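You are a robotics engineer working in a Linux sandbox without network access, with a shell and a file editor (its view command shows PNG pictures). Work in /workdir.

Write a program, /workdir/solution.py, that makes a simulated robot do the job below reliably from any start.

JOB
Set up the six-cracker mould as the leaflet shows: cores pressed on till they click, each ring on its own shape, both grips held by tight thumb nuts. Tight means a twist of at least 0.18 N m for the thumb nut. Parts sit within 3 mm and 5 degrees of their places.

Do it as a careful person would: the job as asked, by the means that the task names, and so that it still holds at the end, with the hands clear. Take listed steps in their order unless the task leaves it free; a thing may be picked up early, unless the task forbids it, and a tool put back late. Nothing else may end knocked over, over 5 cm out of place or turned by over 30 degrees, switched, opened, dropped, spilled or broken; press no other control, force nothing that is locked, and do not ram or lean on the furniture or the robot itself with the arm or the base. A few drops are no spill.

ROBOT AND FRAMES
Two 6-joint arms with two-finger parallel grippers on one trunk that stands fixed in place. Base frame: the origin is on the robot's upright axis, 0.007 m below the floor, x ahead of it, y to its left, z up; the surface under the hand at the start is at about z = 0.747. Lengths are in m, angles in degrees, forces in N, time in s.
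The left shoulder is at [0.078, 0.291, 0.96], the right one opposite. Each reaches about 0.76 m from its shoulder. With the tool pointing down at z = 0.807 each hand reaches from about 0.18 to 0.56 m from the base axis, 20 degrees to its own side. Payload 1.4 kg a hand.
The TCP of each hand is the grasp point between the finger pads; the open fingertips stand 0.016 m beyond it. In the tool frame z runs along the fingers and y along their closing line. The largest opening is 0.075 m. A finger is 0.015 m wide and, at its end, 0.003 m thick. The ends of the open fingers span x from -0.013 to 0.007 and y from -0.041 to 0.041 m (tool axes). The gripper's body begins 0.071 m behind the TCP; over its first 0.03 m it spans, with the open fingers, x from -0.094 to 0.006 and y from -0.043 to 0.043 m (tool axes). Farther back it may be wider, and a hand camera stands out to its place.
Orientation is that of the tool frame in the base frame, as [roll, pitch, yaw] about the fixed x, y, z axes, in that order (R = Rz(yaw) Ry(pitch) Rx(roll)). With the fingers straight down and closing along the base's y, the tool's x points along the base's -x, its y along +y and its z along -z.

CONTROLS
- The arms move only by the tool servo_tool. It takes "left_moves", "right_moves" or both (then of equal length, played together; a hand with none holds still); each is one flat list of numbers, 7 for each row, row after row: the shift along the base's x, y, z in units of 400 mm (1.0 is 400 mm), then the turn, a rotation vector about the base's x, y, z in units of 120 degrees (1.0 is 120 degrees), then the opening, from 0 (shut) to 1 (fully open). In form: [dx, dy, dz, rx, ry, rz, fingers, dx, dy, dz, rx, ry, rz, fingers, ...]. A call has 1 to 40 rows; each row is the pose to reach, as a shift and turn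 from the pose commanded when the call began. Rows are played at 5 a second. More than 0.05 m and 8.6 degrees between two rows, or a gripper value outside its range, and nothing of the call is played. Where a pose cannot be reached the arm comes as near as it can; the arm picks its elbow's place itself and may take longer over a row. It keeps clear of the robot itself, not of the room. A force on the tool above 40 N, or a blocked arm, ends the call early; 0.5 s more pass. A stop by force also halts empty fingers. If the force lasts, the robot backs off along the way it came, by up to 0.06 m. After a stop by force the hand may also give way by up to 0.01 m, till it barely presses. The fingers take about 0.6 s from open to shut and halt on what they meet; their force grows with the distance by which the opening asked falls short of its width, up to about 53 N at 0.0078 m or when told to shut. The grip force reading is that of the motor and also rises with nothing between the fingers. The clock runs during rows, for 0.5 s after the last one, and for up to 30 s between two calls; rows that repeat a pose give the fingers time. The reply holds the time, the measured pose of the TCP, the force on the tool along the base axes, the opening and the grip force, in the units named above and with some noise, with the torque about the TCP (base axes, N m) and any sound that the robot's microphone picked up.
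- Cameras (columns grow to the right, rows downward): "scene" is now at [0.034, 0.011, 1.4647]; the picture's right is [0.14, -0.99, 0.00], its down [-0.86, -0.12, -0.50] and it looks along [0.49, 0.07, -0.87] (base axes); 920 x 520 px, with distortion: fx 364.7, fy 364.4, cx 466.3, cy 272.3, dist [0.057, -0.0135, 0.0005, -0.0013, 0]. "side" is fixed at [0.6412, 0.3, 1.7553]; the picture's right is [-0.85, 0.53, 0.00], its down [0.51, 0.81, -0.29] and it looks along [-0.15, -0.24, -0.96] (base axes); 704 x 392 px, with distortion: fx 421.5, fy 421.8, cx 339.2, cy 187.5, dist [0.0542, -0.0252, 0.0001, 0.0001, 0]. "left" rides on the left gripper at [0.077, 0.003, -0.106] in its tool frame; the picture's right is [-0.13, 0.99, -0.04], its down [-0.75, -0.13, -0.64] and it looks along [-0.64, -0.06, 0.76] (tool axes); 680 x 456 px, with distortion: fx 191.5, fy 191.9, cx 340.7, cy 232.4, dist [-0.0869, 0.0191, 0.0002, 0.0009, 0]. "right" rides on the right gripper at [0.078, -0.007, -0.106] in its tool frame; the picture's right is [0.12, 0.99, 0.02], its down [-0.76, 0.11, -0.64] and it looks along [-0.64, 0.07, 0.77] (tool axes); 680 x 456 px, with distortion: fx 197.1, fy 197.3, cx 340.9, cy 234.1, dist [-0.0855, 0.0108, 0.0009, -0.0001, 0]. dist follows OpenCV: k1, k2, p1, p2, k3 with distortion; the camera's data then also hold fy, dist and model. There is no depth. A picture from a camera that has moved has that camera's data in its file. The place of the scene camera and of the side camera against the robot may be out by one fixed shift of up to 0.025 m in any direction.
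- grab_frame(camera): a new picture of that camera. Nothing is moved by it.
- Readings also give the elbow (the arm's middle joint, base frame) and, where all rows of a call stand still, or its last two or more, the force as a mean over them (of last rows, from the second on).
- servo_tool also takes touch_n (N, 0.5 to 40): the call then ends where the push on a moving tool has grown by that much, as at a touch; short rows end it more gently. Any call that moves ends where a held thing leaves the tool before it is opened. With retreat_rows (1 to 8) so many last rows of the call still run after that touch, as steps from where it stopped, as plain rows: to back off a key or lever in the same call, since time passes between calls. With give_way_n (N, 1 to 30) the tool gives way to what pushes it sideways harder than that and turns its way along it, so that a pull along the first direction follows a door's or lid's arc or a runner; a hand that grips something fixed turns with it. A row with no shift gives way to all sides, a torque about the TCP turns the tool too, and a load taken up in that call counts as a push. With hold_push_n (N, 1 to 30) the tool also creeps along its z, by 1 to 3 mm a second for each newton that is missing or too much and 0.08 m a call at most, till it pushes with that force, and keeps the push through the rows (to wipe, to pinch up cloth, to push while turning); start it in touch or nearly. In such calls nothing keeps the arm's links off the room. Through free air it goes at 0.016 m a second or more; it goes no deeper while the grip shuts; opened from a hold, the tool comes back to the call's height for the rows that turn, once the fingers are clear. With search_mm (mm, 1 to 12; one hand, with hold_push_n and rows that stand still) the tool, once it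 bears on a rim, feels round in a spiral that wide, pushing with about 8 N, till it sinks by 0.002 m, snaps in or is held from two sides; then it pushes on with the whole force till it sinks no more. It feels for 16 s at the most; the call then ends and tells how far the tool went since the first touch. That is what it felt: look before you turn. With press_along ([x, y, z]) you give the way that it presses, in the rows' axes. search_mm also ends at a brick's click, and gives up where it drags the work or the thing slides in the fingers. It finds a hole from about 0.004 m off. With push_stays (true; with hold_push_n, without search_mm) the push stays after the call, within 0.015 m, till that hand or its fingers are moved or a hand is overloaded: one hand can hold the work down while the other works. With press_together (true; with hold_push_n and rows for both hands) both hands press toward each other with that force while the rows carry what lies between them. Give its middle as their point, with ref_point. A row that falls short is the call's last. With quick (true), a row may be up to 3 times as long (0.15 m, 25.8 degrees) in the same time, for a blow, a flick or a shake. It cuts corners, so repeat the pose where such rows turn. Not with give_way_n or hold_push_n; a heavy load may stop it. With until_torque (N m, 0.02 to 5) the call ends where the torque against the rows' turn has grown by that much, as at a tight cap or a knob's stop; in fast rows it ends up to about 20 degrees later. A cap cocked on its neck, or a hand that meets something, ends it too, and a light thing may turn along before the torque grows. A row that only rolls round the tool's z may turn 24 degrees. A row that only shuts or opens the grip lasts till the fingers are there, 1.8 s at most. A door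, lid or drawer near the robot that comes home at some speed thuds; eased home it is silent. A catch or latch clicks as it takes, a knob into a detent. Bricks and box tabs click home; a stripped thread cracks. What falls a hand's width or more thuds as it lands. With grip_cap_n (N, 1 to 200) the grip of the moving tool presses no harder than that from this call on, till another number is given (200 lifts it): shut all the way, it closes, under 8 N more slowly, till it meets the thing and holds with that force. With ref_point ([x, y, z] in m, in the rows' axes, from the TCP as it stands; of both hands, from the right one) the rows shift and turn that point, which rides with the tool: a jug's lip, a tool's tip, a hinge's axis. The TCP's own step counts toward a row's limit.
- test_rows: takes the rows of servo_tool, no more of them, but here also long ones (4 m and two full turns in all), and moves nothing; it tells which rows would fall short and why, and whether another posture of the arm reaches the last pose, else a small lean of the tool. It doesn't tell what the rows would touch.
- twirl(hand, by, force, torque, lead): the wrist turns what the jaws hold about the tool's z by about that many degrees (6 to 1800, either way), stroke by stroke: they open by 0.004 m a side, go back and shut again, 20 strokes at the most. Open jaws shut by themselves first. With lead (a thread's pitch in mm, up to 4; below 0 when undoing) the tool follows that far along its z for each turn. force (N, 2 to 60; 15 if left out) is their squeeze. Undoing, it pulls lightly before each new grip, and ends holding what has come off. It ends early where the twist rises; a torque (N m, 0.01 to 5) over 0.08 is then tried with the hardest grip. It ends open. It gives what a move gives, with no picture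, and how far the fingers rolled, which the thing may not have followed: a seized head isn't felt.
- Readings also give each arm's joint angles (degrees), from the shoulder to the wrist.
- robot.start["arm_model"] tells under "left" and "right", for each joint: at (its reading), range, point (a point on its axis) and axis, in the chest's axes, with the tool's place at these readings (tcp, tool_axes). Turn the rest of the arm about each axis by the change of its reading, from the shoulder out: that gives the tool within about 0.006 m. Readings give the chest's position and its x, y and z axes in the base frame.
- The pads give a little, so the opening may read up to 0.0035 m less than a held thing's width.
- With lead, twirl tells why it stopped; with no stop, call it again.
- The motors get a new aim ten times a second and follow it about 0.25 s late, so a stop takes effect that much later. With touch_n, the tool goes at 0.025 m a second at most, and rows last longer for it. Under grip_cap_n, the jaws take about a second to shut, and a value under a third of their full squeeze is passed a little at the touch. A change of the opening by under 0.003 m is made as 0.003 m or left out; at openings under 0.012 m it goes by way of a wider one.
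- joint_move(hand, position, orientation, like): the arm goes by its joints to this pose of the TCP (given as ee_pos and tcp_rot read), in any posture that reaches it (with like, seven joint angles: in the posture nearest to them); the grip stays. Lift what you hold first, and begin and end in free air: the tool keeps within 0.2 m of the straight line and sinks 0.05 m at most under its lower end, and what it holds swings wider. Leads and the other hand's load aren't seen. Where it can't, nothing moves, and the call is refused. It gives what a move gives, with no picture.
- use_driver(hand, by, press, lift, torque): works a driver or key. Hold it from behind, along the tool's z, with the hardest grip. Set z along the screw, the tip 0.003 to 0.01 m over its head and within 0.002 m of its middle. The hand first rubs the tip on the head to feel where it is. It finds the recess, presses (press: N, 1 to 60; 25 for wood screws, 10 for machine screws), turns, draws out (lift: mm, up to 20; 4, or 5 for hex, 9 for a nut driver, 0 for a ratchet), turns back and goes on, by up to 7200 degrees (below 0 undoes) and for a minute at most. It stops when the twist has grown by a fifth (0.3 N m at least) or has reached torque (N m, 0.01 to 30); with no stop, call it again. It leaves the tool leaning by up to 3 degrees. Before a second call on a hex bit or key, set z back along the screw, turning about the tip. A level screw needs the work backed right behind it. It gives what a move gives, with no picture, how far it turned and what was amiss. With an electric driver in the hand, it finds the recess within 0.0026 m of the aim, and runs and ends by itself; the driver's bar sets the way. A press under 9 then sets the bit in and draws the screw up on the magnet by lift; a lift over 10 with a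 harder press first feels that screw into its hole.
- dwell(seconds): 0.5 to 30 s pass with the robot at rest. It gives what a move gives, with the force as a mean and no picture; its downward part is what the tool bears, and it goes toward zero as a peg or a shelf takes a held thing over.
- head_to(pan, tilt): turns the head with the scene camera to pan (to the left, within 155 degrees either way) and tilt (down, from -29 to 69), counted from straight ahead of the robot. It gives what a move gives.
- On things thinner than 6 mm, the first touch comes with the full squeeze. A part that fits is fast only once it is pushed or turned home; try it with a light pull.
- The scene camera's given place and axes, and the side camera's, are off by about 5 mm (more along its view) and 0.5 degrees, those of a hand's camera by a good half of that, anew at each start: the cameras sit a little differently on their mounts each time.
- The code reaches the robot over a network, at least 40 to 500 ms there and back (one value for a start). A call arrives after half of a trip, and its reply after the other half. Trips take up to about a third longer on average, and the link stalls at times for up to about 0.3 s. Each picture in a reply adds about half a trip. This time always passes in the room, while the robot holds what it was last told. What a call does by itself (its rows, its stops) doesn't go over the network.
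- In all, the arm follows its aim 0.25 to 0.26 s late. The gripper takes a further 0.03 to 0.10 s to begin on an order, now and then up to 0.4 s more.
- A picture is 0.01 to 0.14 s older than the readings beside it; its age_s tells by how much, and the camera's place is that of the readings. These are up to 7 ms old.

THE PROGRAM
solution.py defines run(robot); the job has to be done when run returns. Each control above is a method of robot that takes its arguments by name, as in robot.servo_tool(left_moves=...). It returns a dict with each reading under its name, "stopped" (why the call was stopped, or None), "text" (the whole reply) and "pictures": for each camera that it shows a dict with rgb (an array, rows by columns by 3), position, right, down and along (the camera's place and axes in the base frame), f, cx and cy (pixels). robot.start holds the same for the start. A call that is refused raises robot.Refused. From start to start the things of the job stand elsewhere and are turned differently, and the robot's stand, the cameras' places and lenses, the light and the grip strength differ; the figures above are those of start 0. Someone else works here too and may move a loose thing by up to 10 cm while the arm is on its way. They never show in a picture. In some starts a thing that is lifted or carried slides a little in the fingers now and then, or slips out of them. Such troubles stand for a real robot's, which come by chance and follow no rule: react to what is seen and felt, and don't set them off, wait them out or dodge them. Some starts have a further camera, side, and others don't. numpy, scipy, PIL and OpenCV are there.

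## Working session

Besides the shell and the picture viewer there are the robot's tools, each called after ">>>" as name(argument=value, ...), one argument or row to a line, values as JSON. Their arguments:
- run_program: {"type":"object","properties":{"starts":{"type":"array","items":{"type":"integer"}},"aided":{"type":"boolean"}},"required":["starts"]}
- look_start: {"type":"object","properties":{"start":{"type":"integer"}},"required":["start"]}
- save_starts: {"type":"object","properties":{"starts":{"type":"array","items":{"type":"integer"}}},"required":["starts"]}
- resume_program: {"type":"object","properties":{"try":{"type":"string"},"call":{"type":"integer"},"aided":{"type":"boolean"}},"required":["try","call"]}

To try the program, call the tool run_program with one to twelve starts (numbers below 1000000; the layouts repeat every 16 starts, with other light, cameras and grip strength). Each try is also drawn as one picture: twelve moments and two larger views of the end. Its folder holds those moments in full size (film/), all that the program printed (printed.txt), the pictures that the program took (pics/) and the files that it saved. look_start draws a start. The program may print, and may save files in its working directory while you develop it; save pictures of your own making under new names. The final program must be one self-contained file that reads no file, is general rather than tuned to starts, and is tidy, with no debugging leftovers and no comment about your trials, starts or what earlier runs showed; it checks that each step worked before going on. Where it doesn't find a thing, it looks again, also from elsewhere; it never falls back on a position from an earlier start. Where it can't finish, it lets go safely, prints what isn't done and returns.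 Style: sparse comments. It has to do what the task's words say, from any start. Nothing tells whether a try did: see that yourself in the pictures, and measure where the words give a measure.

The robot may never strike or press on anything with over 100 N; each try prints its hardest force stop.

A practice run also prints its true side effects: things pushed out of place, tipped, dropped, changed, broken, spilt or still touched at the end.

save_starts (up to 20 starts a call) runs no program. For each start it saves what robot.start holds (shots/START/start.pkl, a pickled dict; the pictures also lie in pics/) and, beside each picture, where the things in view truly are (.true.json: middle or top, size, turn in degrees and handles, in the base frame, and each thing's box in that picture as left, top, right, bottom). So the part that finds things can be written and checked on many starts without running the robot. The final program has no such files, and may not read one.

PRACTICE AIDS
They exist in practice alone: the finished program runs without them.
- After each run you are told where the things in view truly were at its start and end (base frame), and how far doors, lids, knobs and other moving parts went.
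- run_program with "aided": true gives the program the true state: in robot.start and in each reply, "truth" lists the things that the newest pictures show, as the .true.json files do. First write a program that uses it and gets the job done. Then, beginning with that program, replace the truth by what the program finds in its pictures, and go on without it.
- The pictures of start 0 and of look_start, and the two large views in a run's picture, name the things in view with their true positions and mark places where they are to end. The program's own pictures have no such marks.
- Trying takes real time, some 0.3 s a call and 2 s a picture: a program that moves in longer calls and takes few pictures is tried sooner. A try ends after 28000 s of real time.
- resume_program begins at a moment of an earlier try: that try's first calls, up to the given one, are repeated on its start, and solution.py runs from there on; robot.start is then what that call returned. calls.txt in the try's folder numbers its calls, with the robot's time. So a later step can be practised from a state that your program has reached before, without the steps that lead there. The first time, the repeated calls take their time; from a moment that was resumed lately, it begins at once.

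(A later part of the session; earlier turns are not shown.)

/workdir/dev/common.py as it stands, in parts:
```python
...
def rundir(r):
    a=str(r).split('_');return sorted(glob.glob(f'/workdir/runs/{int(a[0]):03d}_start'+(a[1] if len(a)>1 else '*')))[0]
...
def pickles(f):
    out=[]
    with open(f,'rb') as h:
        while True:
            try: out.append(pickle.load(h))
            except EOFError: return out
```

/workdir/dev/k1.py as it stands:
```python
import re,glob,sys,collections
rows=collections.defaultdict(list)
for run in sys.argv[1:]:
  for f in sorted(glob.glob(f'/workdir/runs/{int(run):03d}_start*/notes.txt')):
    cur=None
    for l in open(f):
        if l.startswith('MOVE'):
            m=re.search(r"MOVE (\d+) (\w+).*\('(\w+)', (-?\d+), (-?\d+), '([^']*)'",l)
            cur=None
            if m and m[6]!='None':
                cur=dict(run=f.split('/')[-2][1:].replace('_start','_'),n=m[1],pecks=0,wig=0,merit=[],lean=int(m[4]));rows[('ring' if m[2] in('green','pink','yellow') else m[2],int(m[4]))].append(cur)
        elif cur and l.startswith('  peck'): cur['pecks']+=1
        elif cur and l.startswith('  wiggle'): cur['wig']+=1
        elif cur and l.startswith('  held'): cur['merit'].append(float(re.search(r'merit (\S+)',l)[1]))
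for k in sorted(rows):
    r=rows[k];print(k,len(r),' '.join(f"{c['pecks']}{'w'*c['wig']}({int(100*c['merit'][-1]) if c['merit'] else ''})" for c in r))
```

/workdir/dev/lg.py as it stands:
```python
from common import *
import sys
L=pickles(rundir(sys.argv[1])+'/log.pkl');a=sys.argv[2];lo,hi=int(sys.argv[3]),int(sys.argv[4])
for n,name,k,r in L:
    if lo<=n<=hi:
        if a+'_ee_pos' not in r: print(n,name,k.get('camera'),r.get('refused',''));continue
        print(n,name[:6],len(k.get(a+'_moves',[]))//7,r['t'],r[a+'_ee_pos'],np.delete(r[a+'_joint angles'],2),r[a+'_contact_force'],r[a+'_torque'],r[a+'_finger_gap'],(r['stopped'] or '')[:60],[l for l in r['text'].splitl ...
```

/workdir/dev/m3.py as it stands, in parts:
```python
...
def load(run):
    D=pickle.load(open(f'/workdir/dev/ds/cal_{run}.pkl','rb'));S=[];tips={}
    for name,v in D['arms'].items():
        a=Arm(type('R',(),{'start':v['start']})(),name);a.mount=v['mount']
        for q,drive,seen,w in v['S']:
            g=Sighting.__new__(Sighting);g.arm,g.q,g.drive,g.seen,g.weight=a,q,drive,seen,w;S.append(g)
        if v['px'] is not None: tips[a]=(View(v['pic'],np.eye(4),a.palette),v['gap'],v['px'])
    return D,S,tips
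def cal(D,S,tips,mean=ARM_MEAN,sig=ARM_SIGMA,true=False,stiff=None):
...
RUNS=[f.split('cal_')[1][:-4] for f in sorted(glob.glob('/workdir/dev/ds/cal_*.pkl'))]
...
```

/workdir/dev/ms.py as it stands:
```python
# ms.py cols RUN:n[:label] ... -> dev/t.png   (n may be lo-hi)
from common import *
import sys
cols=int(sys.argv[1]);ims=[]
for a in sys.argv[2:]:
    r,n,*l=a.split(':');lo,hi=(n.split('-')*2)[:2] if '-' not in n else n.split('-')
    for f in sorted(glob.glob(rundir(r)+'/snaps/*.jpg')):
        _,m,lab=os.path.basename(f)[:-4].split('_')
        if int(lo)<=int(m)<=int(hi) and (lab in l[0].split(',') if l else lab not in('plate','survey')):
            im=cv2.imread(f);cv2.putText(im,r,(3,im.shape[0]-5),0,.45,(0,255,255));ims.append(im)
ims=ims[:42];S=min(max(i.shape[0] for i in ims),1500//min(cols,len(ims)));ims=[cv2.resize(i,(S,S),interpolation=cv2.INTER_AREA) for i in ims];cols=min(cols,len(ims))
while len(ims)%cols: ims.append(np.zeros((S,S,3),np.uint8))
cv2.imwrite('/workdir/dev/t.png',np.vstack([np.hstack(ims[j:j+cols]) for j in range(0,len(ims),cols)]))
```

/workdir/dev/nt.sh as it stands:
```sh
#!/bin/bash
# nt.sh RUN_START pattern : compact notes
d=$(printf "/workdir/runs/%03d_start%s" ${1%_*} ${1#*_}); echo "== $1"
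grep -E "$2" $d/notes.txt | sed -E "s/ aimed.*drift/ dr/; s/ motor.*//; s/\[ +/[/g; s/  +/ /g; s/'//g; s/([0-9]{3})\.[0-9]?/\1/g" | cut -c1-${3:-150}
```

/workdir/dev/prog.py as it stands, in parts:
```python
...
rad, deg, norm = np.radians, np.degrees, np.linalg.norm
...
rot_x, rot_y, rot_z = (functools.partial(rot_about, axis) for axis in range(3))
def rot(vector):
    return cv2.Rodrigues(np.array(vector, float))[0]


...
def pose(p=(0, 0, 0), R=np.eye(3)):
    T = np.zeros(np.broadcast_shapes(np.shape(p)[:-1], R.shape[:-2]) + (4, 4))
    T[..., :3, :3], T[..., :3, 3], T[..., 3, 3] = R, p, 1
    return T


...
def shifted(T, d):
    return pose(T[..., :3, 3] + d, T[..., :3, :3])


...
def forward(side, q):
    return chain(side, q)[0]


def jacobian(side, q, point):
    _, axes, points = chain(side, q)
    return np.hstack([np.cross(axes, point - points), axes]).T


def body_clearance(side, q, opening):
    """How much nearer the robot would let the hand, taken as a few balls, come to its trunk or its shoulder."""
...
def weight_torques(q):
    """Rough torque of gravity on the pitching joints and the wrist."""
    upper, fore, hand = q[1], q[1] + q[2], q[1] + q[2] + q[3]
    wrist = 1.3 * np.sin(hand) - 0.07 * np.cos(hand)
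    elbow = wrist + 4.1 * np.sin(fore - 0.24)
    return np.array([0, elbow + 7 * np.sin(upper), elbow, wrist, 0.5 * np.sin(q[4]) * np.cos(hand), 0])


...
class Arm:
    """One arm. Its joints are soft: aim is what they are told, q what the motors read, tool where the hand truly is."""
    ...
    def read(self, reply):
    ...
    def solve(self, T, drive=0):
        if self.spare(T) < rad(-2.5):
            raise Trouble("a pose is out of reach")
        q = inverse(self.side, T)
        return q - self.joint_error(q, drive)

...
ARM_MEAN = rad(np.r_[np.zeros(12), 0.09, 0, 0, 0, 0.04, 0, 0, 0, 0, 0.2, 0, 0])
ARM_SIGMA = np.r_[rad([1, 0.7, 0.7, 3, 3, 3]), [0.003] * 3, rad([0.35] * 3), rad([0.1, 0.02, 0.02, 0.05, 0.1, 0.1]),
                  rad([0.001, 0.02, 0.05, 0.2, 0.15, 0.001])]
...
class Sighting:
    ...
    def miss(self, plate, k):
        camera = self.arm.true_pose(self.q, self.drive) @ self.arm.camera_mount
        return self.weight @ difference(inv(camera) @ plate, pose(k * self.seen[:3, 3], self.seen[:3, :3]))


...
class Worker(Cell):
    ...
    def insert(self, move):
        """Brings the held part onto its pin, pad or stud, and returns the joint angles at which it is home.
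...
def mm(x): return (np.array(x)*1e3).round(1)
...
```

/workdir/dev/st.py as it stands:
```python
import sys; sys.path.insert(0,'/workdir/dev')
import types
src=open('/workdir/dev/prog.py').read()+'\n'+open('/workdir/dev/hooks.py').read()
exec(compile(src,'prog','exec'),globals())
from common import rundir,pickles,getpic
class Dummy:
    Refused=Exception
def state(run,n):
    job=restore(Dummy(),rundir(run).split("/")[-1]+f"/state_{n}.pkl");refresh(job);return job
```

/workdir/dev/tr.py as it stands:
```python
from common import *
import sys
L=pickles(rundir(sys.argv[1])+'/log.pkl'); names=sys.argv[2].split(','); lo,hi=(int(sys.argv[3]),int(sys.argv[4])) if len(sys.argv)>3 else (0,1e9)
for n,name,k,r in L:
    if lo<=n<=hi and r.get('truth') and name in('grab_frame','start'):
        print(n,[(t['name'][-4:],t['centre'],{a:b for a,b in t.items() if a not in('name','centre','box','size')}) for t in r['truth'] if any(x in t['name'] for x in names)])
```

```bash
cd /workdir && cat > dev/m4.py <<'EOF'
from m3 import *
import m3
def joint_error(self,q,drive):
    offset,_,backlash,bending=self.errors[:24].reshape(4,6)
    return offset-backlash*drive+bending*weight_torques(q)
def true_pose(self,q,drive=0):
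    T=forward(self.side,q+self.joint_error(q,drive));e=self.errors[24:30]
    return pose(self.root+e[:3],rot(e[3:]))@pose(-self.root)@T
Arm.joint_error=joint_error;Arm.true_pose=true_pose
if __name__=='__main__':
  mean=np.r_[ARM_MEAN,np.zeros(6)];tilt=float(sys.argv[1])
  sig=np.r_[ARM_SIGMA,[.008]*3,rad([tilt,1e-3,1e-3])]
  for run in RUNS:
    D,S,tips=load(run)
    x,arms,c,e,sd=cal(D,S,tips,mean,sig,true=bool(D['truth']))
    for i,a in enumerate(arms): print(run.ljust(6),a.name[0],'%4.0f'%c[i],deg(a.errors[:6]).round(2),deg(a.errors[19:23]).round(2),mm(a.errors[24:27]),deg(a.errors[27]).round(2))
  print(deg(sd[5:11]).round(2),mm(sd[29:32]),deg(sd[32]))
EOF
python3 dev/m4.py 1
```

```text
31_1   l   31 [-0.26  0.09  0.31  0.2  -1.14 -5.71] [-0.    0.    0.18 -0.  ] [ 1.3 -0.7  0.8] 0.21
31_1   r   30 [ 1.24  0.2  -0.37  2.34  4.07 -2.43] [ 0.01  0.01  0.31 -0.01] [ 7.2  2.6 -0.1] 0.14
31_11  l   28 [-0.27  0.06  0.31 -0.02 -0.11  4.63] [ 0.    0.01  0.23 -0.04] [-0.2  1.7  1. ] 0.3
31_11  r   12 [ 0.11  0.24  0.18 -0.46 -0.45 -4.17] [ 0.01  0.    0.21 -0.02] [ 0.3 -0.1  2.6] -0.51
31_12  l   27 [-0.61  0.29 -0.21 -1.97 -2.26 -1.46] [0.01 0.01 0.24 0.01] [-9.6  4.9  2.2] 0.25
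31_12  r   27 [-0.64 -0.06 -0.22 -3.33 -1.28 -1.57] [0.02 0.01 0.24 0.01] [-16.8   0.7   1.4] 0.1
31_2   l   25 [ 0.76  0.21 -0.19  0.82  3.29 -2.42] [ 0.01  0.01  0.43 -0.01] [ 2.3 -6.2 -0.4] -0.48
31_4   l   28 [-1.72 -0.27 -0.16 -0.91 -5.47 -2.14] [ 0.   -0.    0.35 -0.02] [-6.8  4.1 -1.7] 0.71
31_4   r   23 [-0.07 -0.39 -0.14  3.75  1.72  4.21] [ 0.01  0.    0.31 -0.01] [12.   1.  -5.1] -0.59
31_5   l   29 [-0.33 -0.05  0.21  0.23 -0.05  2.09] [-0.    0.02  0.32 -0.04] [ 0.5 -0.3  1.6] 0.42
31_5   r   22 [ 0.25 -0.26 -0.2  -3.31  0.08 -0.78] [ 0.01  0.    0.25 -0.04] [-14.7  -4.5  -0.1] -0.32
31_6   l   23 [-0.44 -0.12 -0.14  0.76 -0.64  1.31] [ 0.02  0.01  0.27 -0.04] [ 1.1 -0.5 -1.8] 0.5
31_6   r   25 [-0.34 -0.13  0.11 -1.81 -1.32 -1.33] [ 0.01  0.    0.25 -0.01] [-7.6 -1.3  0.4] -0.6
31_8   l   17 [-0.23  0.26 -0.03  1.9  -0.96 -2.21] [ 0.01  0.    0.28 -0.03] [7.9 2.8 0.2] 0.37
31_8   r   26 [ 0.42  0.22 -0.19 -1.84  1.56  0.59] [ 0.01  0.01  0.29 -0.01] [-9.5  0.3  2.2] -0.06
33_33  l   21 [ 0.02  0.09  0.16  0.26 -1.12 -5.43] [0.   0.01 0.21 0.01] [2.1 1.2 0.8] 0.33
33_33  r   23 [ 0.77  0.27 -0.41  2.62  4.1  -2.64] [-0.   -0.    0.14 -0.  ] [ 5.   7.1 -1.6] 0.14
33_34  l   30 [ 0.79  0.22 -0.28  1.    3.22 -2.33] [ 0.   -0.    0.39 -0.03] [ 2.1 -6.1 -1.4] -0.42
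33_35  l   23 [-0.58 -0.14  0.15  1.74 -1.89 -1.21] [0.01 0.02 0.21 0.01] [ 6.7  2.  -1.8] 0.33
33_35  r   18 [0.45 0.06 0.1  2.97 1.12 0.11] [-0.    0.01  0.33 -0.01] [10.4 -1.3 -1.7] -0.22
33_37  l   17 [-0.42  0.18  0.19  0.2   0.06  2.25] [-0.    0.01  0.28 -0.03] [ 0.  -1.7  2.8] 0.38
33_37  r   33 [ 0.19 -0.2  -0.24 -3.21 -0.13 -0.76] [ 0.01  0.    0.25 -0.01] [-14.5  -4.7   1. ] -0.49
33_40  l   21 [-0.43  0.39 -0.24  1.87 -0.98 -2.03] [ 0.    0.01  0.32 -0.  ] [5.6 0.6 0. ] 0.44
33_40  r   28 [ 0.56  0.27  0.05 -2.08  1.57  0.38] [ 0.01  0.    0.17 -0.01] [-9.8 -1.3  3.3] -0.08
33_43  l   27 [-0.24 -0.22  0.23  0.22 -0.24  4.67] [ 0.01  0.02  0.33 -0.05] [-0.   2.1 -0.5] 0.39
33_43  r   32 [ 0.12  0.12  0.33 -0.4  -0.35 -4.27] [ 0.01  0.02  0.26 -0.02] [ 0.9 -1.1  2.4] -0.16
33_46  l   26 [-0.32  0.21  0.11 -0.31  1.24  5.37] [ 0.    0.01  0.29 -0.01] [-2.4 -2.7  1.6] 0.06
33_46  r   86 [-0.35 -0.    1.51 -7.27 -1.34  1.68] [ 0.03  0.04  0.22 -0.03] [-17.2  -2.2  10. ] -0.86
33_47  l   17 [ 0.58  0.1  -0.36 -2.01  0.26 -3.45] [ 0.   -0.01  0.14  0.01] [-8.  -0.1  0.3] 0.0
33_47  r   38 [-0.87  0.63 -0.81  4.08 -0.91 -4.26] [ 0.02 -0.    0.3  -0.03] [ 8.1  0.1 -0.1] -0.27
[0.6  0.36 0.48 0.55 0.14 0.3 ] [6.4 5.8 6. ] 0.17048492970839407
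```

```bash
cd /workdir && cat > dev/m5.py <<'EOF'
from m4 import *
MODE=['A']
def true_pose(self,q,drive=0):
    T=forward(self.side,q+self.joint_error(q,drive));e=self.errors[24:30];m=MODE[0]
    if m=='A': T=shifted(T,e[:3])
    if m=='B': T=shifted(T,rot_z(self.side*q[0])@e[:3])
    if m=='C': T=T@pose(e[:3])
    if m=='E': T=shifted(T,rot_z(self.side*q[0])@rot_y(q[1]+q[2])@e[:3])
    if m=='F': T=shifted(T,rot_z(self.side*q[0])@rot_y(q[1]+q[2]+q[3])@e[:3])
    if m=='D':
        J=jacobian(self.side,q,T[:3,3])[:3];d=np.r_[-np.linalg.solve(J[:,:3],J[:,3:]@self.errors[3:6]),0,0,0]*(e[0]/.015)
        T=forward(self.side,q+self.joint_error(q,drive)+d)
    return pose(self.root,rot(e[3:]))@pose(-self.root)@T
Arm.true_pose=true_pose
if __name__=='__main__':
 for m in sys.argv[1]:
  MODE[0]=m;mean=np.r_[ARM_MEAN,np.zeros(6)];sig=np.r_[ARM_SIGMA,[.015]*3,rad([1,1e-3,1e-3])];C=[];P=[]
  for run in RUNS:
    D,S,tips=load(run)
    x,arms,c,e,sd=cal(D,S,tips,mean,sig,true=bool(D['truth']));C+=c;P+=[(((a.errors-mean)/sig)**2).sum() for a in arms]
  print(m,round(sum(C)),round(sum(P)),np.round(C).astype(int).tolist(),flush=True)
EOF
python3 dev/m5.py ABC & python3 dev/m5.py DEF; wait
```

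```text
A 809 228 [31, 30, 28, 12, 27, 27, 25, 28, 23, 29, 22, 23, 25, 17, 25, 21, 23, 30, 23, 18, 17, 33, 21, 28, 27, 31, 26, 85, 17, 38]
D 1868 357 [43, 51, 28, 14, 63, 156, 31, 139, 140, 44, 99, 30, 54, 44, 89, 27, 37, 36, 68, 72, 33, 103, 40, 89, 28, 34, 57, 167, 17, 37]
B 1141 255 [36, 39, 28, 12, 36, 42, 29, 57, 92, 34, 40, 24, 34, 29, 37, 24, 30, 33, 42, 38, 24, 57, 24, 38, 27, 33, 40, 104, 17, 38]
E 1229 243 [37, 42, 29, 14, 40, 62, 29, 75, 97, 37, 46, 26, 35, 29, 41, 24, 32, 34, 44, 42, 26, 60, 23, 41, 27, 35, 42, 109, 17, 34]
C 1828 462 [38, 51, 27, 13, 67, 184, 30, 125, 124, 37, 113, 29, 51, 33, 83, 27, 38, 35, 57, 75, 31, 113, 29, 94, 28, 30, 55, 159, 16, 33]
F 1672 313 [39, 48, 28, 13, 51, 125, 29, 112, 138, 46, 88, 30, 52, 42, 68, 28, 39, 34, 55, 60, 34, 93, 37, 73, 27, 34, 52, 142, 17, 38]
```

```bash
cd /workdir && cat > dev/m6.py <<'EOF'
from m5 import *
mean=np.r_[ARM_MEAN,np.zeros(6)];sig=np.r_[ARM_SIGMA,[.015]*3,rad([1,1,1e-3])];sig[3]=rad(4)
C=[]
for run in RUNS:
    D,S,tips=load(run)
    x,arms,c,e,sd=cal(D,S,tips,mean,sig,true=bool(D['truth']));C+=c
    for i,a in enumerate(arms):
        pred=forward(a.side,a.q)[:3,3]-forward(a.side,a.q+a.errors[:6])[:3,3]
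        print(run.ljust(6),a.name[0],'%4.0f'%c[i],deg(a.errors[:6]).round(1),mm(a.errors[24:27]).round(),mm(pred).round(),deg(a.errors[27:29]).round(2))
    if run=='33_46':
        for s in S:
            if s.arm.name=='right': print('      ',deg(s.q).round(),s.miss(pose(x[:3],rot_z(x[3])),x[4]).round(1))
print(sum(C))
EOF
python3 dev/m6.py
```

```text
31_1   l   30 [-0.3  0.3  0.3  0.2 -1.1 -5.7] [ 1. -1. -0.] [ 2. -3.  2.] [ 0.11 -0.36]
31_1   r   30 [ 1.3  0.1 -0.4  2.4  4.1 -2.4] [ 7.  3. -0.] [10.  3. -5.] [0.12 0.03]
31_11  l   21 [-0.2  0.7  0.2  0.1 -0.1  4.7] [-0.  3. -2.] [-0.  3.  4.] [ 0.12 -0.89]
31_11  r   11 [ 0.1  0.5  0.2 -0.5 -0.5 -4.1] [ 0. -0.  2.] [-2.  2.  3.] [-0.36 -0.26]
31_12  l   26 [-0.6  0.1 -0.1 -2.1 -2.2 -1.5] [-10.   5.   4.] [-10.  -1.   2.] [0.4  0.27]
31_12  r   25 [-0.7 -0.2 -0.2 -3.4 -1.3 -1.6] [-17.   1.   3.] [-15.  -3.   0.] [0.02 0.31]
31_2   l   25 [ 0.8  0.4 -0.2  0.8  3.3 -2.4] [ 2. -6. -1.] [ 5. -6. -1.] [-0.4  -0.27]
31_4   l   23 [-1.7  0.2 -0.2 -0.9 -5.5 -2.1] [-7.  4. -3.] [-2.  8. -2.] [ 0.48 -0.58]
31_4   r   23 [-0.  -0.2 -0.2  3.9  1.7  4.2] [12.  1. -7.] [ 8. 11. -3.] [-0.41 -0.29]
31_5   l   21 [-0.2  0.7  0.   0.4 -0.   2.2] [ 1.  1. -1.] [1. 1. 3.] [ 0.12 -0.91]
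31_5   r   19 [ 0.2  0.2 -0.3 -3.3  0.1 -0.7] [-15.  -4.  -2.] [-12.  -8.   2.] [-0.06 -0.56]
31_6   l   18 [-0.4  0.4 -0.3  0.9 -0.6  1.4] [ 1.  0. -4.] [2. 0. 0.] [ 0.25 -0.68]
31_6   r   23 [-0.3  0.3  0.  -1.8 -1.3 -1.3] [-8. -2. -1.] [-8.  2.  3.] [-0.37 -0.48]
31_8   l   16 [-0.1  0.4 -0.1  2.  -1.  -2.2] [ 9.  4. -0.] [ 7.  3. -0.] [ 0.29 -0.15]
31_8   r   25 [ 0.4  0.5 -0.2 -1.9  1.6  0.6] [-10.   1.   2.] [-9.  2.  2.] [-0.   -0.29]
33_33  l   21 [ 0.2  0.2  0.1  0.3 -1.1 -5.4] [3. 3. 0.] [-1.  0.  2.] [ 0.28 -0.17]
33_33  r   23 [ 0.6  0.2 -0.4  2.7  4.1 -2.6] [ 4.  9. -2.] [13.  5. -5.] [0.13 0.02]
33_34  l   29 [ 0.8  0.4 -0.3  1.   3.2 -2.3] [ 2. -6. -2.] [ 5. -7. -1.] [-0.31 -0.32]
33_35  l   23 [-0.6 -0.2  0.1  1.8 -1.9 -1.2] [ 7.  2. -2.] [ 8. -1. -2.] [0.35 0.04]
33_35  r   18 [0.5 0.3 0.  3.1 1.1 0.1] [11. -2. -3.] [11.  8. -0.] [-0.05 -0.31]
33_37  l   15 [-0.2  0.6  0.1  0.2  0.1  2.3] [0. 0. 1.] [2. 2. 3.] [ 0.22 -0.5 ]
33_37  r   28 [ 0.1  0.4 -0.3 -3.2 -0.1 -0.7] [-16.  -4.  -1.] [-12.  -8.   2.] [-0.18 -0.67]
33_40  l   21 [-0.3  0.4 -0.3  1.9 -1.  -2. ] [ 6.  2. -0.] [ 6.  2. -1.] [ 0.43 -0.01]
33_40  r   26 [ 0.5  0.5  0.  -2.1  1.6  0.4] [-10.  -1.   3.] [-10.   1.   4.] [-0.02 -0.31]
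33_43  l   22 [-0.2  0.3  0.1  0.3 -0.2  4.7] [-0.  3. -3.] [2. 3. 1.] [ 0.23 -0.73]
33_43  r   29 [ 0.2  0.5  0.3 -0.4 -0.4 -4.2] [ 1. -1.  1.] [-1.  2.  4.] [ 0.12 -0.45]
33_46  l   25 [-0.2  0.4  0.1 -0.3  1.2  5.4] [-2. -1.  1.] [ 2. -0.  2.] [ 0.   -0.21]
33_46  r   84 [-0.5  0.3  1.7 -7.6 -1.3  1.7] [-18.  -2.  11.] [-22.   9.  12.] [-0.75 -0.23]
       [32. 28. 85. 33. -0. -0.] [-0.7  0.3 -1.7 -1.3 -0.3 -0.2]
       [32. 40. 77. 19. -0.  0.] [ 2.   1.2 -1.  -0.6 -1.4 -2.3]
       [  9.  45.  63.  54. -24. -32.] [ 0.6  0.3  1.8 -0.1  0.6 -0.3]
       [ 20.  36.  78.  52.  -8. -30.] [ 1.2 -0.7 -0.4 -0.9 -0.3 -0.2]
       [ 11.  31.  87.  58.  -4. -42.] [ 2.1  1.1  0.2  0.3 -0.4 -0.7]
       [ 32.  -2. 117.  31.  -1.  -0.] [ 0.2  0.3 -0.2  0.3  0.7  0.5]
       [45. 30. 87. 49.  7. 29.] [ 0.6 -0.2 -1.   0.6 -0.6  0.4]
       [52. 42. 67. 50. 22. 27.] [-0.1  0.1 -2.4 -0.  -0.2 -0.3]
       [30. 53. 52. 55. -1. 23.] [-2.4  0.4  3.4  0.8  0.7  0.8]
       [32. 53. 53. 73. -0.  0.] [-3.7 -0.8  1.3  0.   1.   0.2]
       [34. 34. 89. 59. -4. 66.] [ 0.2  0.4 -0.7 -0.4 -1.5 -0. ]
       [ 30.  56.  48.  61.  -2. -33.] [-2.6 -1.4  2.9  0.3  2.7  0.4]
33_47  l   17 [ 0.2  0.2 -0.4 -2.   0.3 -3.4] [-10.  -0.   1.] [-9. -8.  0.] [-0.02 -0.08]
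33_47  r   35 [-0.4  0.9 -0.9  4.2 -0.9 -4.2] [10. -0. -1.] [12.  9. -3.] [-0.1  -0.47]
753.769495234003
```

```bash
cd /workdir && cat > dev/m7.py <<'EOF'
from m5 import *
mean=np.r_[ARM_MEAN,np.zeros(6)];sig=np.r_[ARM_SIGMA,[.015]*3,rad([1e-3,1e-3,1e-3])];sig[3]=rad(4)
if sys.argv[1]=='a':
  C=[]
  for run in RUNS:
    D,S,tips=load(run);C+=cal(D,S,tips,mean,sig,true=bool(D['truth']))[2]
  print(sum(C),np.round(C).astype(int).tolist())
else:
  for i in list(range(29)):
    D,S,tips=load('33_46');s=sig.copy();s[i]=max(s[i]*10,rad(1))
    x,arms,c,e,sd=cal(D,S,tips,mean,s,true=True);a=arms[1]
    if c[1]<95: print(i,np.round(c),deg(a.errors[i]).round(2),deg(a.errors[:6]).round(1),mm(a.errors[24:27]).round(),mm(a.errors[6:9]))
  D,S,tips=load('33_46');x,arms,c,e,sd=cal(D,S,{},mean,sig,true=True);a=arms[1];print('notips',np.round(c),deg(a.errors[:6]).round(1),mm(a.errors[24:27]).round(),mm(a.errors[6:9]))
EOF
python3 dev/m7.py a & python3 dev/m7.py b; wait
```

```text
1061.7914885972987 [34, 31, 34, 20, 29, 28, 46, 69, 42, 39, 26, 39, 43, 21, 26, 25, 23, 47, 30, 21, 26, 43, 26, 28, 37, 32, 26, 117, 17, 39]
27 [26. 84.] -0.86 [-0.5  0.2  1.7 -7.6 -1.3  1.7] [-18.  -1.  12.] [-0.8 -1.2 -1.3]
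28 [25. 92.] -1.01 [-0.3  1.1  1.5 -7.6 -1.2  1.7] [-18.  -3.   8.] [-1.6 -0.8 -2. ]
notips [ 25. 115.] [-0.3  0.5  1.4 -7.4 -0.9  1.3] [-19.  -2.   8.] [-1.9 -0.9 -3. ]
```

```bash
cd /workdir && cat > dev/m8.py <<'EOF'
from m4 import *
def true_pose(self,q,drive=0):
    e=self.errors[24:]
    T=forward(self.side,q+self.joint_error(q,drive)+e[6:12]*(q-rad([25,35,75,45,0,0])))@pose(e[12:15])
    T=shifted(T,rot_z(self.side*q[0])@(e[15:18]+rot_y(q[1])@e[18:21]+rot_y(q[1]+q[2])@e[21:24]))
    return pose(self.root+e[:3],rot(e[3:6]))@pose(-self.root)@T
Arm.true_pose=true_pose
mean=np.r_[ARM_MEAN,np.zeros(24)];sig=np.r_[ARM_SIGMA,[.015]*3,rad([.5,.5,1e-3]),[1e-6]*18];sig[3]=rad(4)
for i in range(30,48):
    D,S,tips=load('33_46');s=sig.copy();s[i]=.02
    x,arms,c,e,sd=cal(D,S,tips,mean,s,true=True);a=arms[1]
    print(i,np.round(c),a.errors[i].round(4),deg(a.errors[:6]).round(1),mm(a.errors[24:27]).round(),mm(a.errors[6:9]))
EOF
python3 dev/m8.py; python3 dev/lg.py 33_46 right 30 58 | grep servo | cut -c1-150
```

```text
30 [26. 81.] -0.0049 [-0.4  0.5  1.6 -7.7 -1.3  1.7] [-18.  -1.  11.] [-0.9 -1.1 -1.6]
31 [25. 80.] 0.0084 [-0.5  0.1  1.6 -7.1 -1.3  1.7] [-17.  -1.   7.] [-0.9 -1.1 -1.6]
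32 [26. 83.] -0.003 [-0.4  0.3  1.7 -7.5 -1.3  1.7] [-18.  -1.  10.] [-0.9 -1.1 -1.5]
33 [25. 84.] -0.0008 [-0.4  0.4  1.6 -7.6 -1.3  1.7] [-18.  -2.  11.] [-1.  -1.1 -1.5]
34 [25. 83.] 0.0038 [-0.4  0.3  1.7 -7.7 -1.3  1.7] [-18.  -2.  11.] [-1.  -1.1 -1.6]
35 [25. 81.] 0.003 [-0.4  0.4  1.6 -7.5 -1.3  1.6] [-18.  -1.  11.] [-0.8 -1.1 -1.4]
36 [25. 84.] -0.0002 [-0.5  0.4  1.6 -7.6 -1.3  1.7] [-18.  -1.  11.] [-0.9 -1.1 -1.5]
37 [25. 84.] 0.0 [-0.4  0.4  1.7 -7.6 -1.3  1.7] [-18.  -2.  11.] [-0.9 -1.1 -1.5]
38 [25. 82.] -0.0023 [-0.5  0.4  1.6 -7.5 -1.3  1.6] [-18.  -1.   9.] [-1.3 -1.1 -0.8]
39 [26. 83.] -0.003 [-0.4  0.5  1.6 -7.7 -1.3  1.7] [-15.   0.  11.] [-0.9 -1.1 -1.6]
40 [25. 82.] 0.0032 [-0.6  0.4  1.6 -7.6 -1.3  1.6] [-18.  -3.  11.] [-1.  -1.2 -1.4]
41 [25. 84.] 0.0073 [-0.4  0.4  1.7 -7.7 -1.3  1.7] [-18.  -2.   4.] [-0.9 -1.1 -1.5]
42 [25. 81.] -0.0047 [-0.4  1.   1.2 -7.9 -1.3  1.7] [-17.  -1.  12.] [-0.9 -1.1 -1.4]
43 [25. 82.] 0.0032 [-0.6  0.4  1.6 -7.6 -1.3  1.6] [-18.  -3.  11.] [-1.  -1.2 -1.4]
44 [26. 78.] 0.0051 [-0.5  0.4  1.3 -7.2 -1.3  1.6] [-23.  -4.   7.] [-0.9 -1.1 -1.2]
45 [26. 73.] 0.016 [-0.4  0.5 -0.1 -5.8 -1.3  1.7] [-14.   0.  18.] [-0.7 -1.1 -1.7]
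46 [25. 82.] 0.0032 [-0.6  0.4  1.6 -7.6 -1.3  1.6] [-18.  -3.  11.] [-1.  -1.2 -1.4]
47 [26. 81.] -0.0027 [-0.4  0.5  1.8 -7.8 -1.3  1.7] [-16.   0.  10.] [-0.9 -1.1 -1.6]
31 servo_ 0 40.9 [0.3528, -0.3051, 1.119] [ -1.2 -14.8  90.7  65.   89.7  -0.1] [-0.6, -0.7, -2.0] [0.02, 0.02, 0.04] 0.075  []
32 servo_ 13 44.2 [0.4749, -0.0368, 0.9328] [32.3 27.6 84.8 33.2 89.8  0. ] [-3.3, -2.4, 0.0] [-0.07, 0.06, -0.01] 0.075  []
34 servo_ 3 45.9 [0.542, 0.0069, 0.9031] [32.4 39.8 77.1 18.7 89.9  0.2] [-7.4, -4.4, 0.2] [-0.01, 0.08, -0.08] 0.075  []
36 servo_ 7 48.4 [0.5432, -0.1765, 0.8956] [  9.   44.6  63.2  53.6  66.  -31.7] [-9.8, -0.1, -1.3] [-0.05, -0.05, -0.09] 0.075  []
38 servo_ 3 50.1 [0.4727, -0.1462, 0.8793] [ 20.3  36.5  78.5  52.4  82.1 -29.7] [8.3, 1.7, 0.4] [0.01, 0.06, 0.05] 0.075  []
40 servo_ 4 51.9 [0.4387, -0.247, 0.8804] [ 10.8  30.9  87.4  58.2  86.3 -41.6] [3.6, 0.8, -0.9] [0.0, -0.04, -0.01] 0.075  []
42 servo_ 7 54.3 [0.3607, -0.1075, 0.9515] [ 32.3  -2.1 117.1  30.6  89.2  -0.2] [3.6, 0.9, 0.9] [0.0, 0.08, 0.09] 0.075  []
44 servo_ 5 56.3 [0.3572, -0.0063, 0.8843] [44.7 30.5 86.9 49.2 97.4 29.2] [-5.0, -5.1, -0.6] [0.02, -0.03, 0.06] 0.075  []
46 servo_ 3 58.0 [0.3986, 0.0625, 0.8947] [ 52.1  42.5  67.1  50.2 112.2  27. ] [-5.5, -8.4, -1.5] [0.12, 0.0, -0.02] 0.075  []
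48 servo_ 5 60.0 [0.5048, -0.0162, 0.8771] [30.5 52.6 52.1 55.  89.4 23.3] [-7.7, -4.1, -0.2] [-0.04, 0.0, -0.05] 0.075  []
50 servo_ 6 62.2 [0.4351, -0.0607, 0.8671] [32.5 53.2 52.7 72.8 89.9  0.3] [3.7, 1.7, 1.1] [0.03, -0.06, 0.01] 0.075  []
52 servo_ 11 65.4 [0.3423, -0.0455, 0.8591] [34.1 33.8 89.4 59.4 85.8 66.5] [2.3, 0.3, -0.6] [-0.03, -0.03, 0.06] 0.075  []
54 servo_ 16 69.7 [0.5175, -0.0571, 0.8672] [ 29.9  55.7  47.8  61.3  87.8 -32.6] [-10.3, -5.1, -1.4] [0.03, 0.0, -0.01] 0.075  []
56 servo_ 16 77.1 [0.3579, -0.2987, 1.1265] [  0.3 -14.5  89.4  64.5  90.   -0.2] [2.0, 0.7, 2.0] [0.0, -0.11, 0.05] 0.075  []
```

```bash
cd /workdir
cp -r dev/src dev/src_v5; python3 dev/ms.py 5 33_47:640-660:wall,pink 33_37:1-2000:wall 33_43:1-2000:wall;  python3 dev/lg.py 33_47 left 640 650 | cut -c1-190; python3 dev/tr.py 33_47 six 640 660 | cut -c1-200
```

```text
640 servo_ 17 1084.1 [0.7379, 0.2779, 0.8551] [  0.4  63.2  52.6  20.8  98.5 104. ] [-7.2, 0.1, 0.2] [0.02, 0.04, -0.04] 0.075  []
641 grab_frame left 
642 servo_ 1 1086.1 [0.7332, 0.2775, 0.8281] [  0.1  65.4  53.5  19.5  97.5 102.8] [0.1, 0.3, 1.3] [-0.01, 0.03, 0.04] 0.0232  []
643 servo_ 5 1087.8 [0.7232, 0.2786, 0.7782] [  0.   70.6  51.7  20.6  97.3 102.5] [-11.8, 0.6, 2.9] [-0.04, -0.12, 0.01] 0.0232  []
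644 grab_frame left 
645 servo_ 3 1090.4 [0.7271, 0.2783, 0.7819] [  0.   70.5  51.8  19.3  97.2 102.7] [-0.9, -0.1, 0.9] [0.01, -0.08, -0.01] 0.002  []
646 grab_frame left 
647 servo_ 22 1092.4 [0.7081, 0.2745, 0.7756] [  0.2  69.3  52.6  25.1  96.5 103.3] [0.4, 1.3, 0.1] [0.01, 0.02, 0.04] 0.0 stopped in row 4 (left hand): the held thing left the tool;  []
648 dwell 0 1093.6 [0.7081, 0.2746, 0.7757] [  0.2  69.3  52.6  25.1  96.5 103.3] [1.2, -0.1, 0.5] [-0.01, 0.03, -0.01] 0.0  []
649 joint_ 0 1094.5 [0.7082, 0.2751, 0.7755] [  0.1  69.3  52.6  25.1  96.5 103.3] [0.0, 0.4, -0.7] [0.03, -0.01, 0.04] 0.0  []
650 servo_ 2 1095.6 [0.7083, 0.2754, 0.7756] [  0.1  69.3  52.6  25.1  96.5 103.3] [-0.1, 0.0, -0.3] [0.05, -0.04, 0.04] 0.0  []
641 [('ring', [0.752, 0.287, 0.767], {'yaw': 141.0, 'tilt': 0, 'foot_top_z': [0.757, 0.777]}), ('ring', [0.524, -0.001, 0.783], {'yaw': 152.0, 'tilt': 0, 'foot_top_z': [0.773, 0.793]})]
644 [('ring', [0.752, 0.287, 0.767], {'yaw': 141.0, 'tilt': 0, 'foot_top_z': [0.757, 0.777]}), ('ring', [0.524, -0.001, 0.783], {'yaw': 152.0, 'tilt': 0, 'foot_top_z': [0.773, 0.793]})]
646 [('ring', [0.755, 0.282, 0.787], {'yaw': 124.0, 'tilt': 45, 'foot_top_z': [0.751, 0.823]}), ('ring', [0.524, -0.001, 0.783], {'yaw': 152.0, 'tilt': 0, 'foot_top_z': [0.773, 0.793]})]
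655 [('ring', [0.742, 0.278, 0.784], {'yaw': 101.0, 'tilt': 90, 'foot_top_z': [0.743, 0.824]}), ('ring', [0.524, -0.001, 0.783], {'yaw': 152.0, 'tilt': 0, 'foot_top_z': [0.773, 0.793]})]
658 [('ring', [0.742, 0.278, 0.784], {'yaw': 101.0, 'tilt': 90, 'foot_top_z': [0.743, 0.824]}), ('ring', [0.524, -0.001, 0.783], {'yaw': 152.0, 'tilt': 0, 'foot_top_z': [0.773, 0.793]})]
```

View /workdir/dev/t.png

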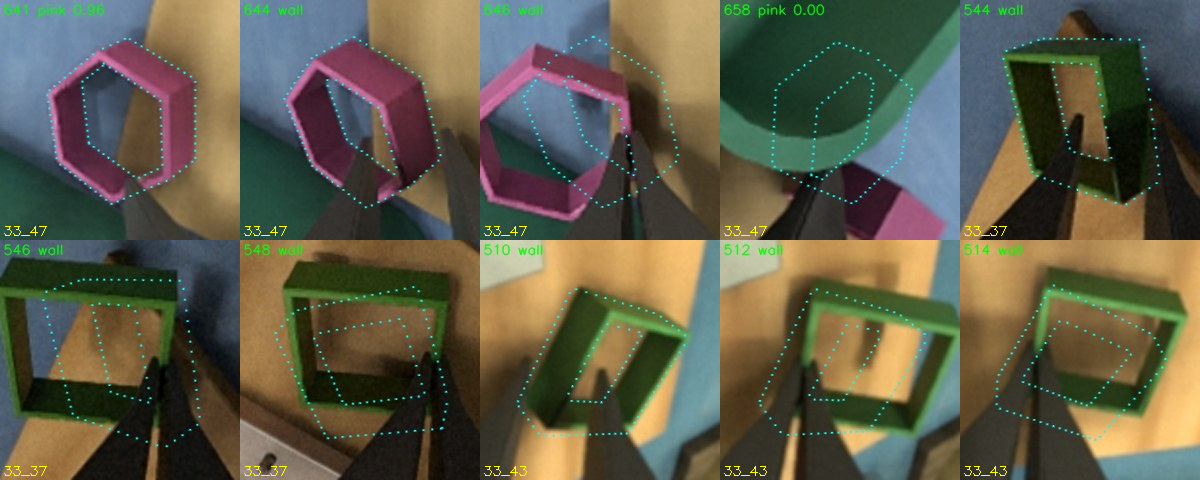

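```bash
cd /workdir && for s in 34 37 43; do bash dev/nt.sh 33_$s 'tighten|twists|slide|short|END' 200 | grep -v TROUBLE; done; python3 - <<'EOF'
import sys; sys.path.insert(0,'/workdir/dev')
from common import *
L=pickles(rundir('33_34')+'/log.pkl')
for n in (46,117): print([l for l in L[n][3]['text'].splitlines() if 'reach' in l], L[n][3]['left_ee_pos'], L[n][3]['left_joint angles'], L[n][3]['left_finger_gap'])
EOF
python3 dev/k1.py 33 | tail -30; ls runs/033_start37 | grep -v state_
```

```text
== 33_34
tighten left nut left 15.0 [117 -37.]
 twists [0. 0.2 0.25 0.27 0.4 ] 0.07 []
tighten right nut left 15.0 [80. -74.]
 twists [0. 0.26 0.21 0.06 0.18 0.3 0.5 ] 0.08 []
END calls 837 t 1521 real 2460 cpu 61 not done: []
== 33_37
slide -120 left 45.0 5.5 board [620 69.7]
slide -120 right 45.0 5.3 board [620 69.7]
 short [-119 -118] told [0. 0.]
 short [-9.1 -12.1] told [-122 -121]
 short [3.9 2.4] told [-134 -136]
slide 30.0 left 45.0 5.3 board [595 68.6]
slide 30.0 right 45.0 5.3 board [595 68.6]
 short [30.4 29. ] told [0. 0.]
 short [17.9 17. ] told [33.4 32. ]
 short [-16.6 -17.2] told [54.3 52.1]
 short [-5.5 -6.7] told [34.7 31.9]
slide -30.0 left 50.0 35.7 board [615 69. ]
slide -30.0 right 35.0 35.7 board [615 69. ]
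 short [-29. -31.1] told [0. 0.]
 short [-20.6 -21.8] told [-32. -34.1]
 short [-0.4 -1.2] told [-55.6 -58.9]
tighten left nut left 25.0 [61. -79.]
 twists [0. 0.17 0.26 0.29 0.3 ] 0.07 []
tighten right nut right 40.0 [79. -33.]
 twists [0. 0.39 0.49] 0.09 []
slide 103 left 45.0 35.7 board [597 67.9]
slide 103 right 45.0 35.7 board [597 67.9]
 short [103 101] told [0. 0.]
 short [18.3 14.1] told [106 104]
 short [-3.5 -4.5] told [127 121]
 short [-3.6 -3.9] told [121 114]
END calls 1051 t 1894 real 3393 cpu 70 not done: []
== 33_43
slide -85.0 left 45.0 5.1 board [565 129]
slide -85.0 right 45.0 5.1 board [565 129]
 short [-85.1 -83.3] told [0. 0.]
 short [-5.6 -11.9] told [-88.1 -86.3]
 short [4.9 2.6] told [-96.8 -101]
 short [4.8 3.6] told [-88.9 -95.5]
slide 30.0 left 45.0 5.1 board [548 125]
slide 30.0 right 45.0 5.1 board [548 125]
 short [30.7 29.8] told [0. 0.]
 short [13.5 14.5] told [33.7 32.8]
 short [-16.4 -13.2] told [50.2 50.3]
 short [-5.8 -6.2] told [30.8 34.1]
slide -60.0 left 45.0 33.9 board [570 130]
slide -60.0 right 35.0 33.6 board [570 130]
 short [-59.2 -60.4] told [0. 0.]
 short [-26. -22.1] told [-62.2 -63.4]
 short [2. 1.5] told [-91.1 -88.6]
tighten left nut left 15.0 [70. -84.]
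 twists [0. 0.1 0.12 0.13 0.25 0.36] 0.07 []
tighten right nut right 45.0 [92. -34.]
 twists [0. 0.18 0.28 0.42] 0.08 []
slide 103 left 40.0 33.6 board [538 118]
slide 103 right 45.0 33.6 board [538 118]
 short [107 103] told [0. 0.]
 short [17. 16.9] told [110 106]
 short [-16.6 -14.5] told [130 126]
 short [-14.8 -12.8] told [110 108]
END calls 971 t 1976 real 3211 cpu 64 not done: []
["left hand out of reach, approached as far as the arm can: row 7 (row 7: the arm would meet the robot's body; short by 0.01 m and 1.0 degrees)"] [0.2098, 0.3882, 0.7907] [-41.6, 27.4, 0.0, 128.3, 45.7, 81.6, 12.5] 0.0325
["left hand out of reach, approached as far as the arm can: row 7 (row 7: the arm would meet the robot's body; short by 0.004 m and 0.0 degrees)"] [0.2097, 0.3875, 0.7842] [-41.5, 28.0, 0.0, 129.2, 43.6, 81.7, 13.3] 0.0316
('core', 10) 1 2(40)
('core', 15) 1 1(56)
('core', 20) 13 1(37) 1(32) 1(68) 2(51) 1(48) 2(47) 2(69) 1(51) 1(62) 1(42) 1(56) 1(40) 1(46)
('core', 25) 6 1(53) 2(51) 2(45) 2(61) 1(78) 1(53)
('core', 30) 10 2(44) 1(50) 1(37) 2(78) 1(46) 1(59) 2(42) 1(70) 1(91) 3(78)
('core', 35) 10 1(59) 2(51) 1(59) 1(36) 2(76) 1(84) 1(84) 1(66) 1(52) 1(50)
('core', 40) 2 1(37) 1(46)
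('grip', 20) 4 1w(80) 1w(75) 1(87) 1w(95)
('grip', 25) 2 1(87) 1(83)
('grip', 30) 1 1w(86)
('grip', 35) 1 1(85)
('grip', 40) 1 1(72)
('nut', 5) 1 3(48)
('nut', 15) 1 3(38)
('nut', 20) 2 1(74) 2(66)
('nut', 25) 1 3(53)
('nut', 30) 1 1(50)
('ring', 20) 9 1(44) 1(45) 1(42) 1(26) 1w(35) 1(23) 1(46) 1(42) 1(41)
('ring', 25) 3 1(31) 1(33) 1w(30)
('ring', 30) 6 1(47) 1(32) 1(61) 1(42) 1w(43) 1w(56)
('ring', 35) 4 1(55) 1(38) 0() 1(55)
('ring', 40) 2 1(70) 1w(45)
calls.txt
film
film.png
kept
log.pkl
notes.txt
pics
printed.txt
snaps
solution.py
```

```bash
cd /workdir && python3 dev/ms.py 6 33_43:384-406:pink,yellow,survey 33_43:450-454:yellow 33_37:139-139:core; grep -n -B7 -E "TROUBLE (387|396|406|454)" runs/033_start43/notes.txt | grep -vE "STATE|plate" | cut -c1-170; python3 - <<'EOF'
import sys; sys.path.insert(0,'/workdir/dev')
from st import *
L=pickles(rundir('33_34')+'/log.pkl');job=state('33_34',35) if 0 else None
a=Arm(type('R',(),{'start':L[0][3]})(),'left')
for n in (46,117):
    a.read(L[n][3]);print(body_clearance(-1,a.q,a.gap),body_clearance(-1,a.q,0.075),L[n][2]['left_moves'][6],L[n-2][3]['left_finger_gap'],len(L[n][2]['left_moves'])//7)
EOF
```

```text
205-  peck 378 green [ 0.5 -0.7 -0.4] aimed 0.0 drift [0. 0.] moved [ 1.1 -1.4] motor [ 1.6 -2.1 -1.1]
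206-  confirm 382 near right green ring [ 0.2 -0.6 -0.3] tilt 0.9 merit 0.80
209-MOVE 385 pink [ 644.  -130.7  762.1] tilt 2 cost 3.2 ('right', 40, 45, 'None', [472.9, -85.3, 772.0], 59, 40)
210-  align 2 [0. 0. 0.]
211-  locate pink [ 1.   1.5 -1.6] tilt 0 merit 0.96
212:TROUBLE 387 there is no room to take a pink ['advance', '<genexpr>', 'deliver', 'take', 'regrasp']
215-MOVE 392 yellow [671.1 437.9 753.8] tilt 8 cost 2.9 ('left', 45, 29, 'None', [578.4, 356.2, 771.6], 0, 45)
216-  align 1 [-4.5  1.5  0. ]
217-  locate yellow [ 2.2  0.2 -0.3] tilt 0 merit 0.30
218:TROUBLE 396 a yellow is not where it was seen ['advance', '<genexpr>', 'deliver', 'take', 'locate']
221-MOVE 404 yellow [671.2 437.8 753.8] tilt 9 cost 2.9 ('left', 50, 29, 'None', [577.9, 356.1, 771.1], 0, 50)
222-  align 1 [-3.   1.5  0. ]
223-  locate yellow [ 2.3  0.3 -0.3] tilt 0 merit 0.30
224:TROUBLE 406 there is no room to take a yellow ['advance', '<genexpr>', 'deliver', 'take', 'regrasp']
--
251-MOVE 449 green [700.9 -46.  762.2] tilt 0 cost inf False
252-MOVE 449 yellow [670.7 439.3 753.6] tilt 0 cost 1.4 ('left', 35, 16, 'far right yellow ring', [599.3, 65.6, 786.7], -60, 35)
253-  DESYNC 450 [ 0.4  2.1 -2.2  0.3 -0.2 -0.3]
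254-  align 1 [ 1.5 -1.5  0. ]
255-  locate yellow [-1.5 -0.3 -0. ] tilt 0 merit 0.29
256:TROUBLE 454 a yellow is not where it was seen ['advance', '<genexpr>', 'deliver', 'take', 'locate']
0.013865981524606795 -0.0034736122453892584 0.4264129682153677 0.075 9
0.013873857454485931 -0.0040962884669623195 0.4264129682153677 0.075 9
```

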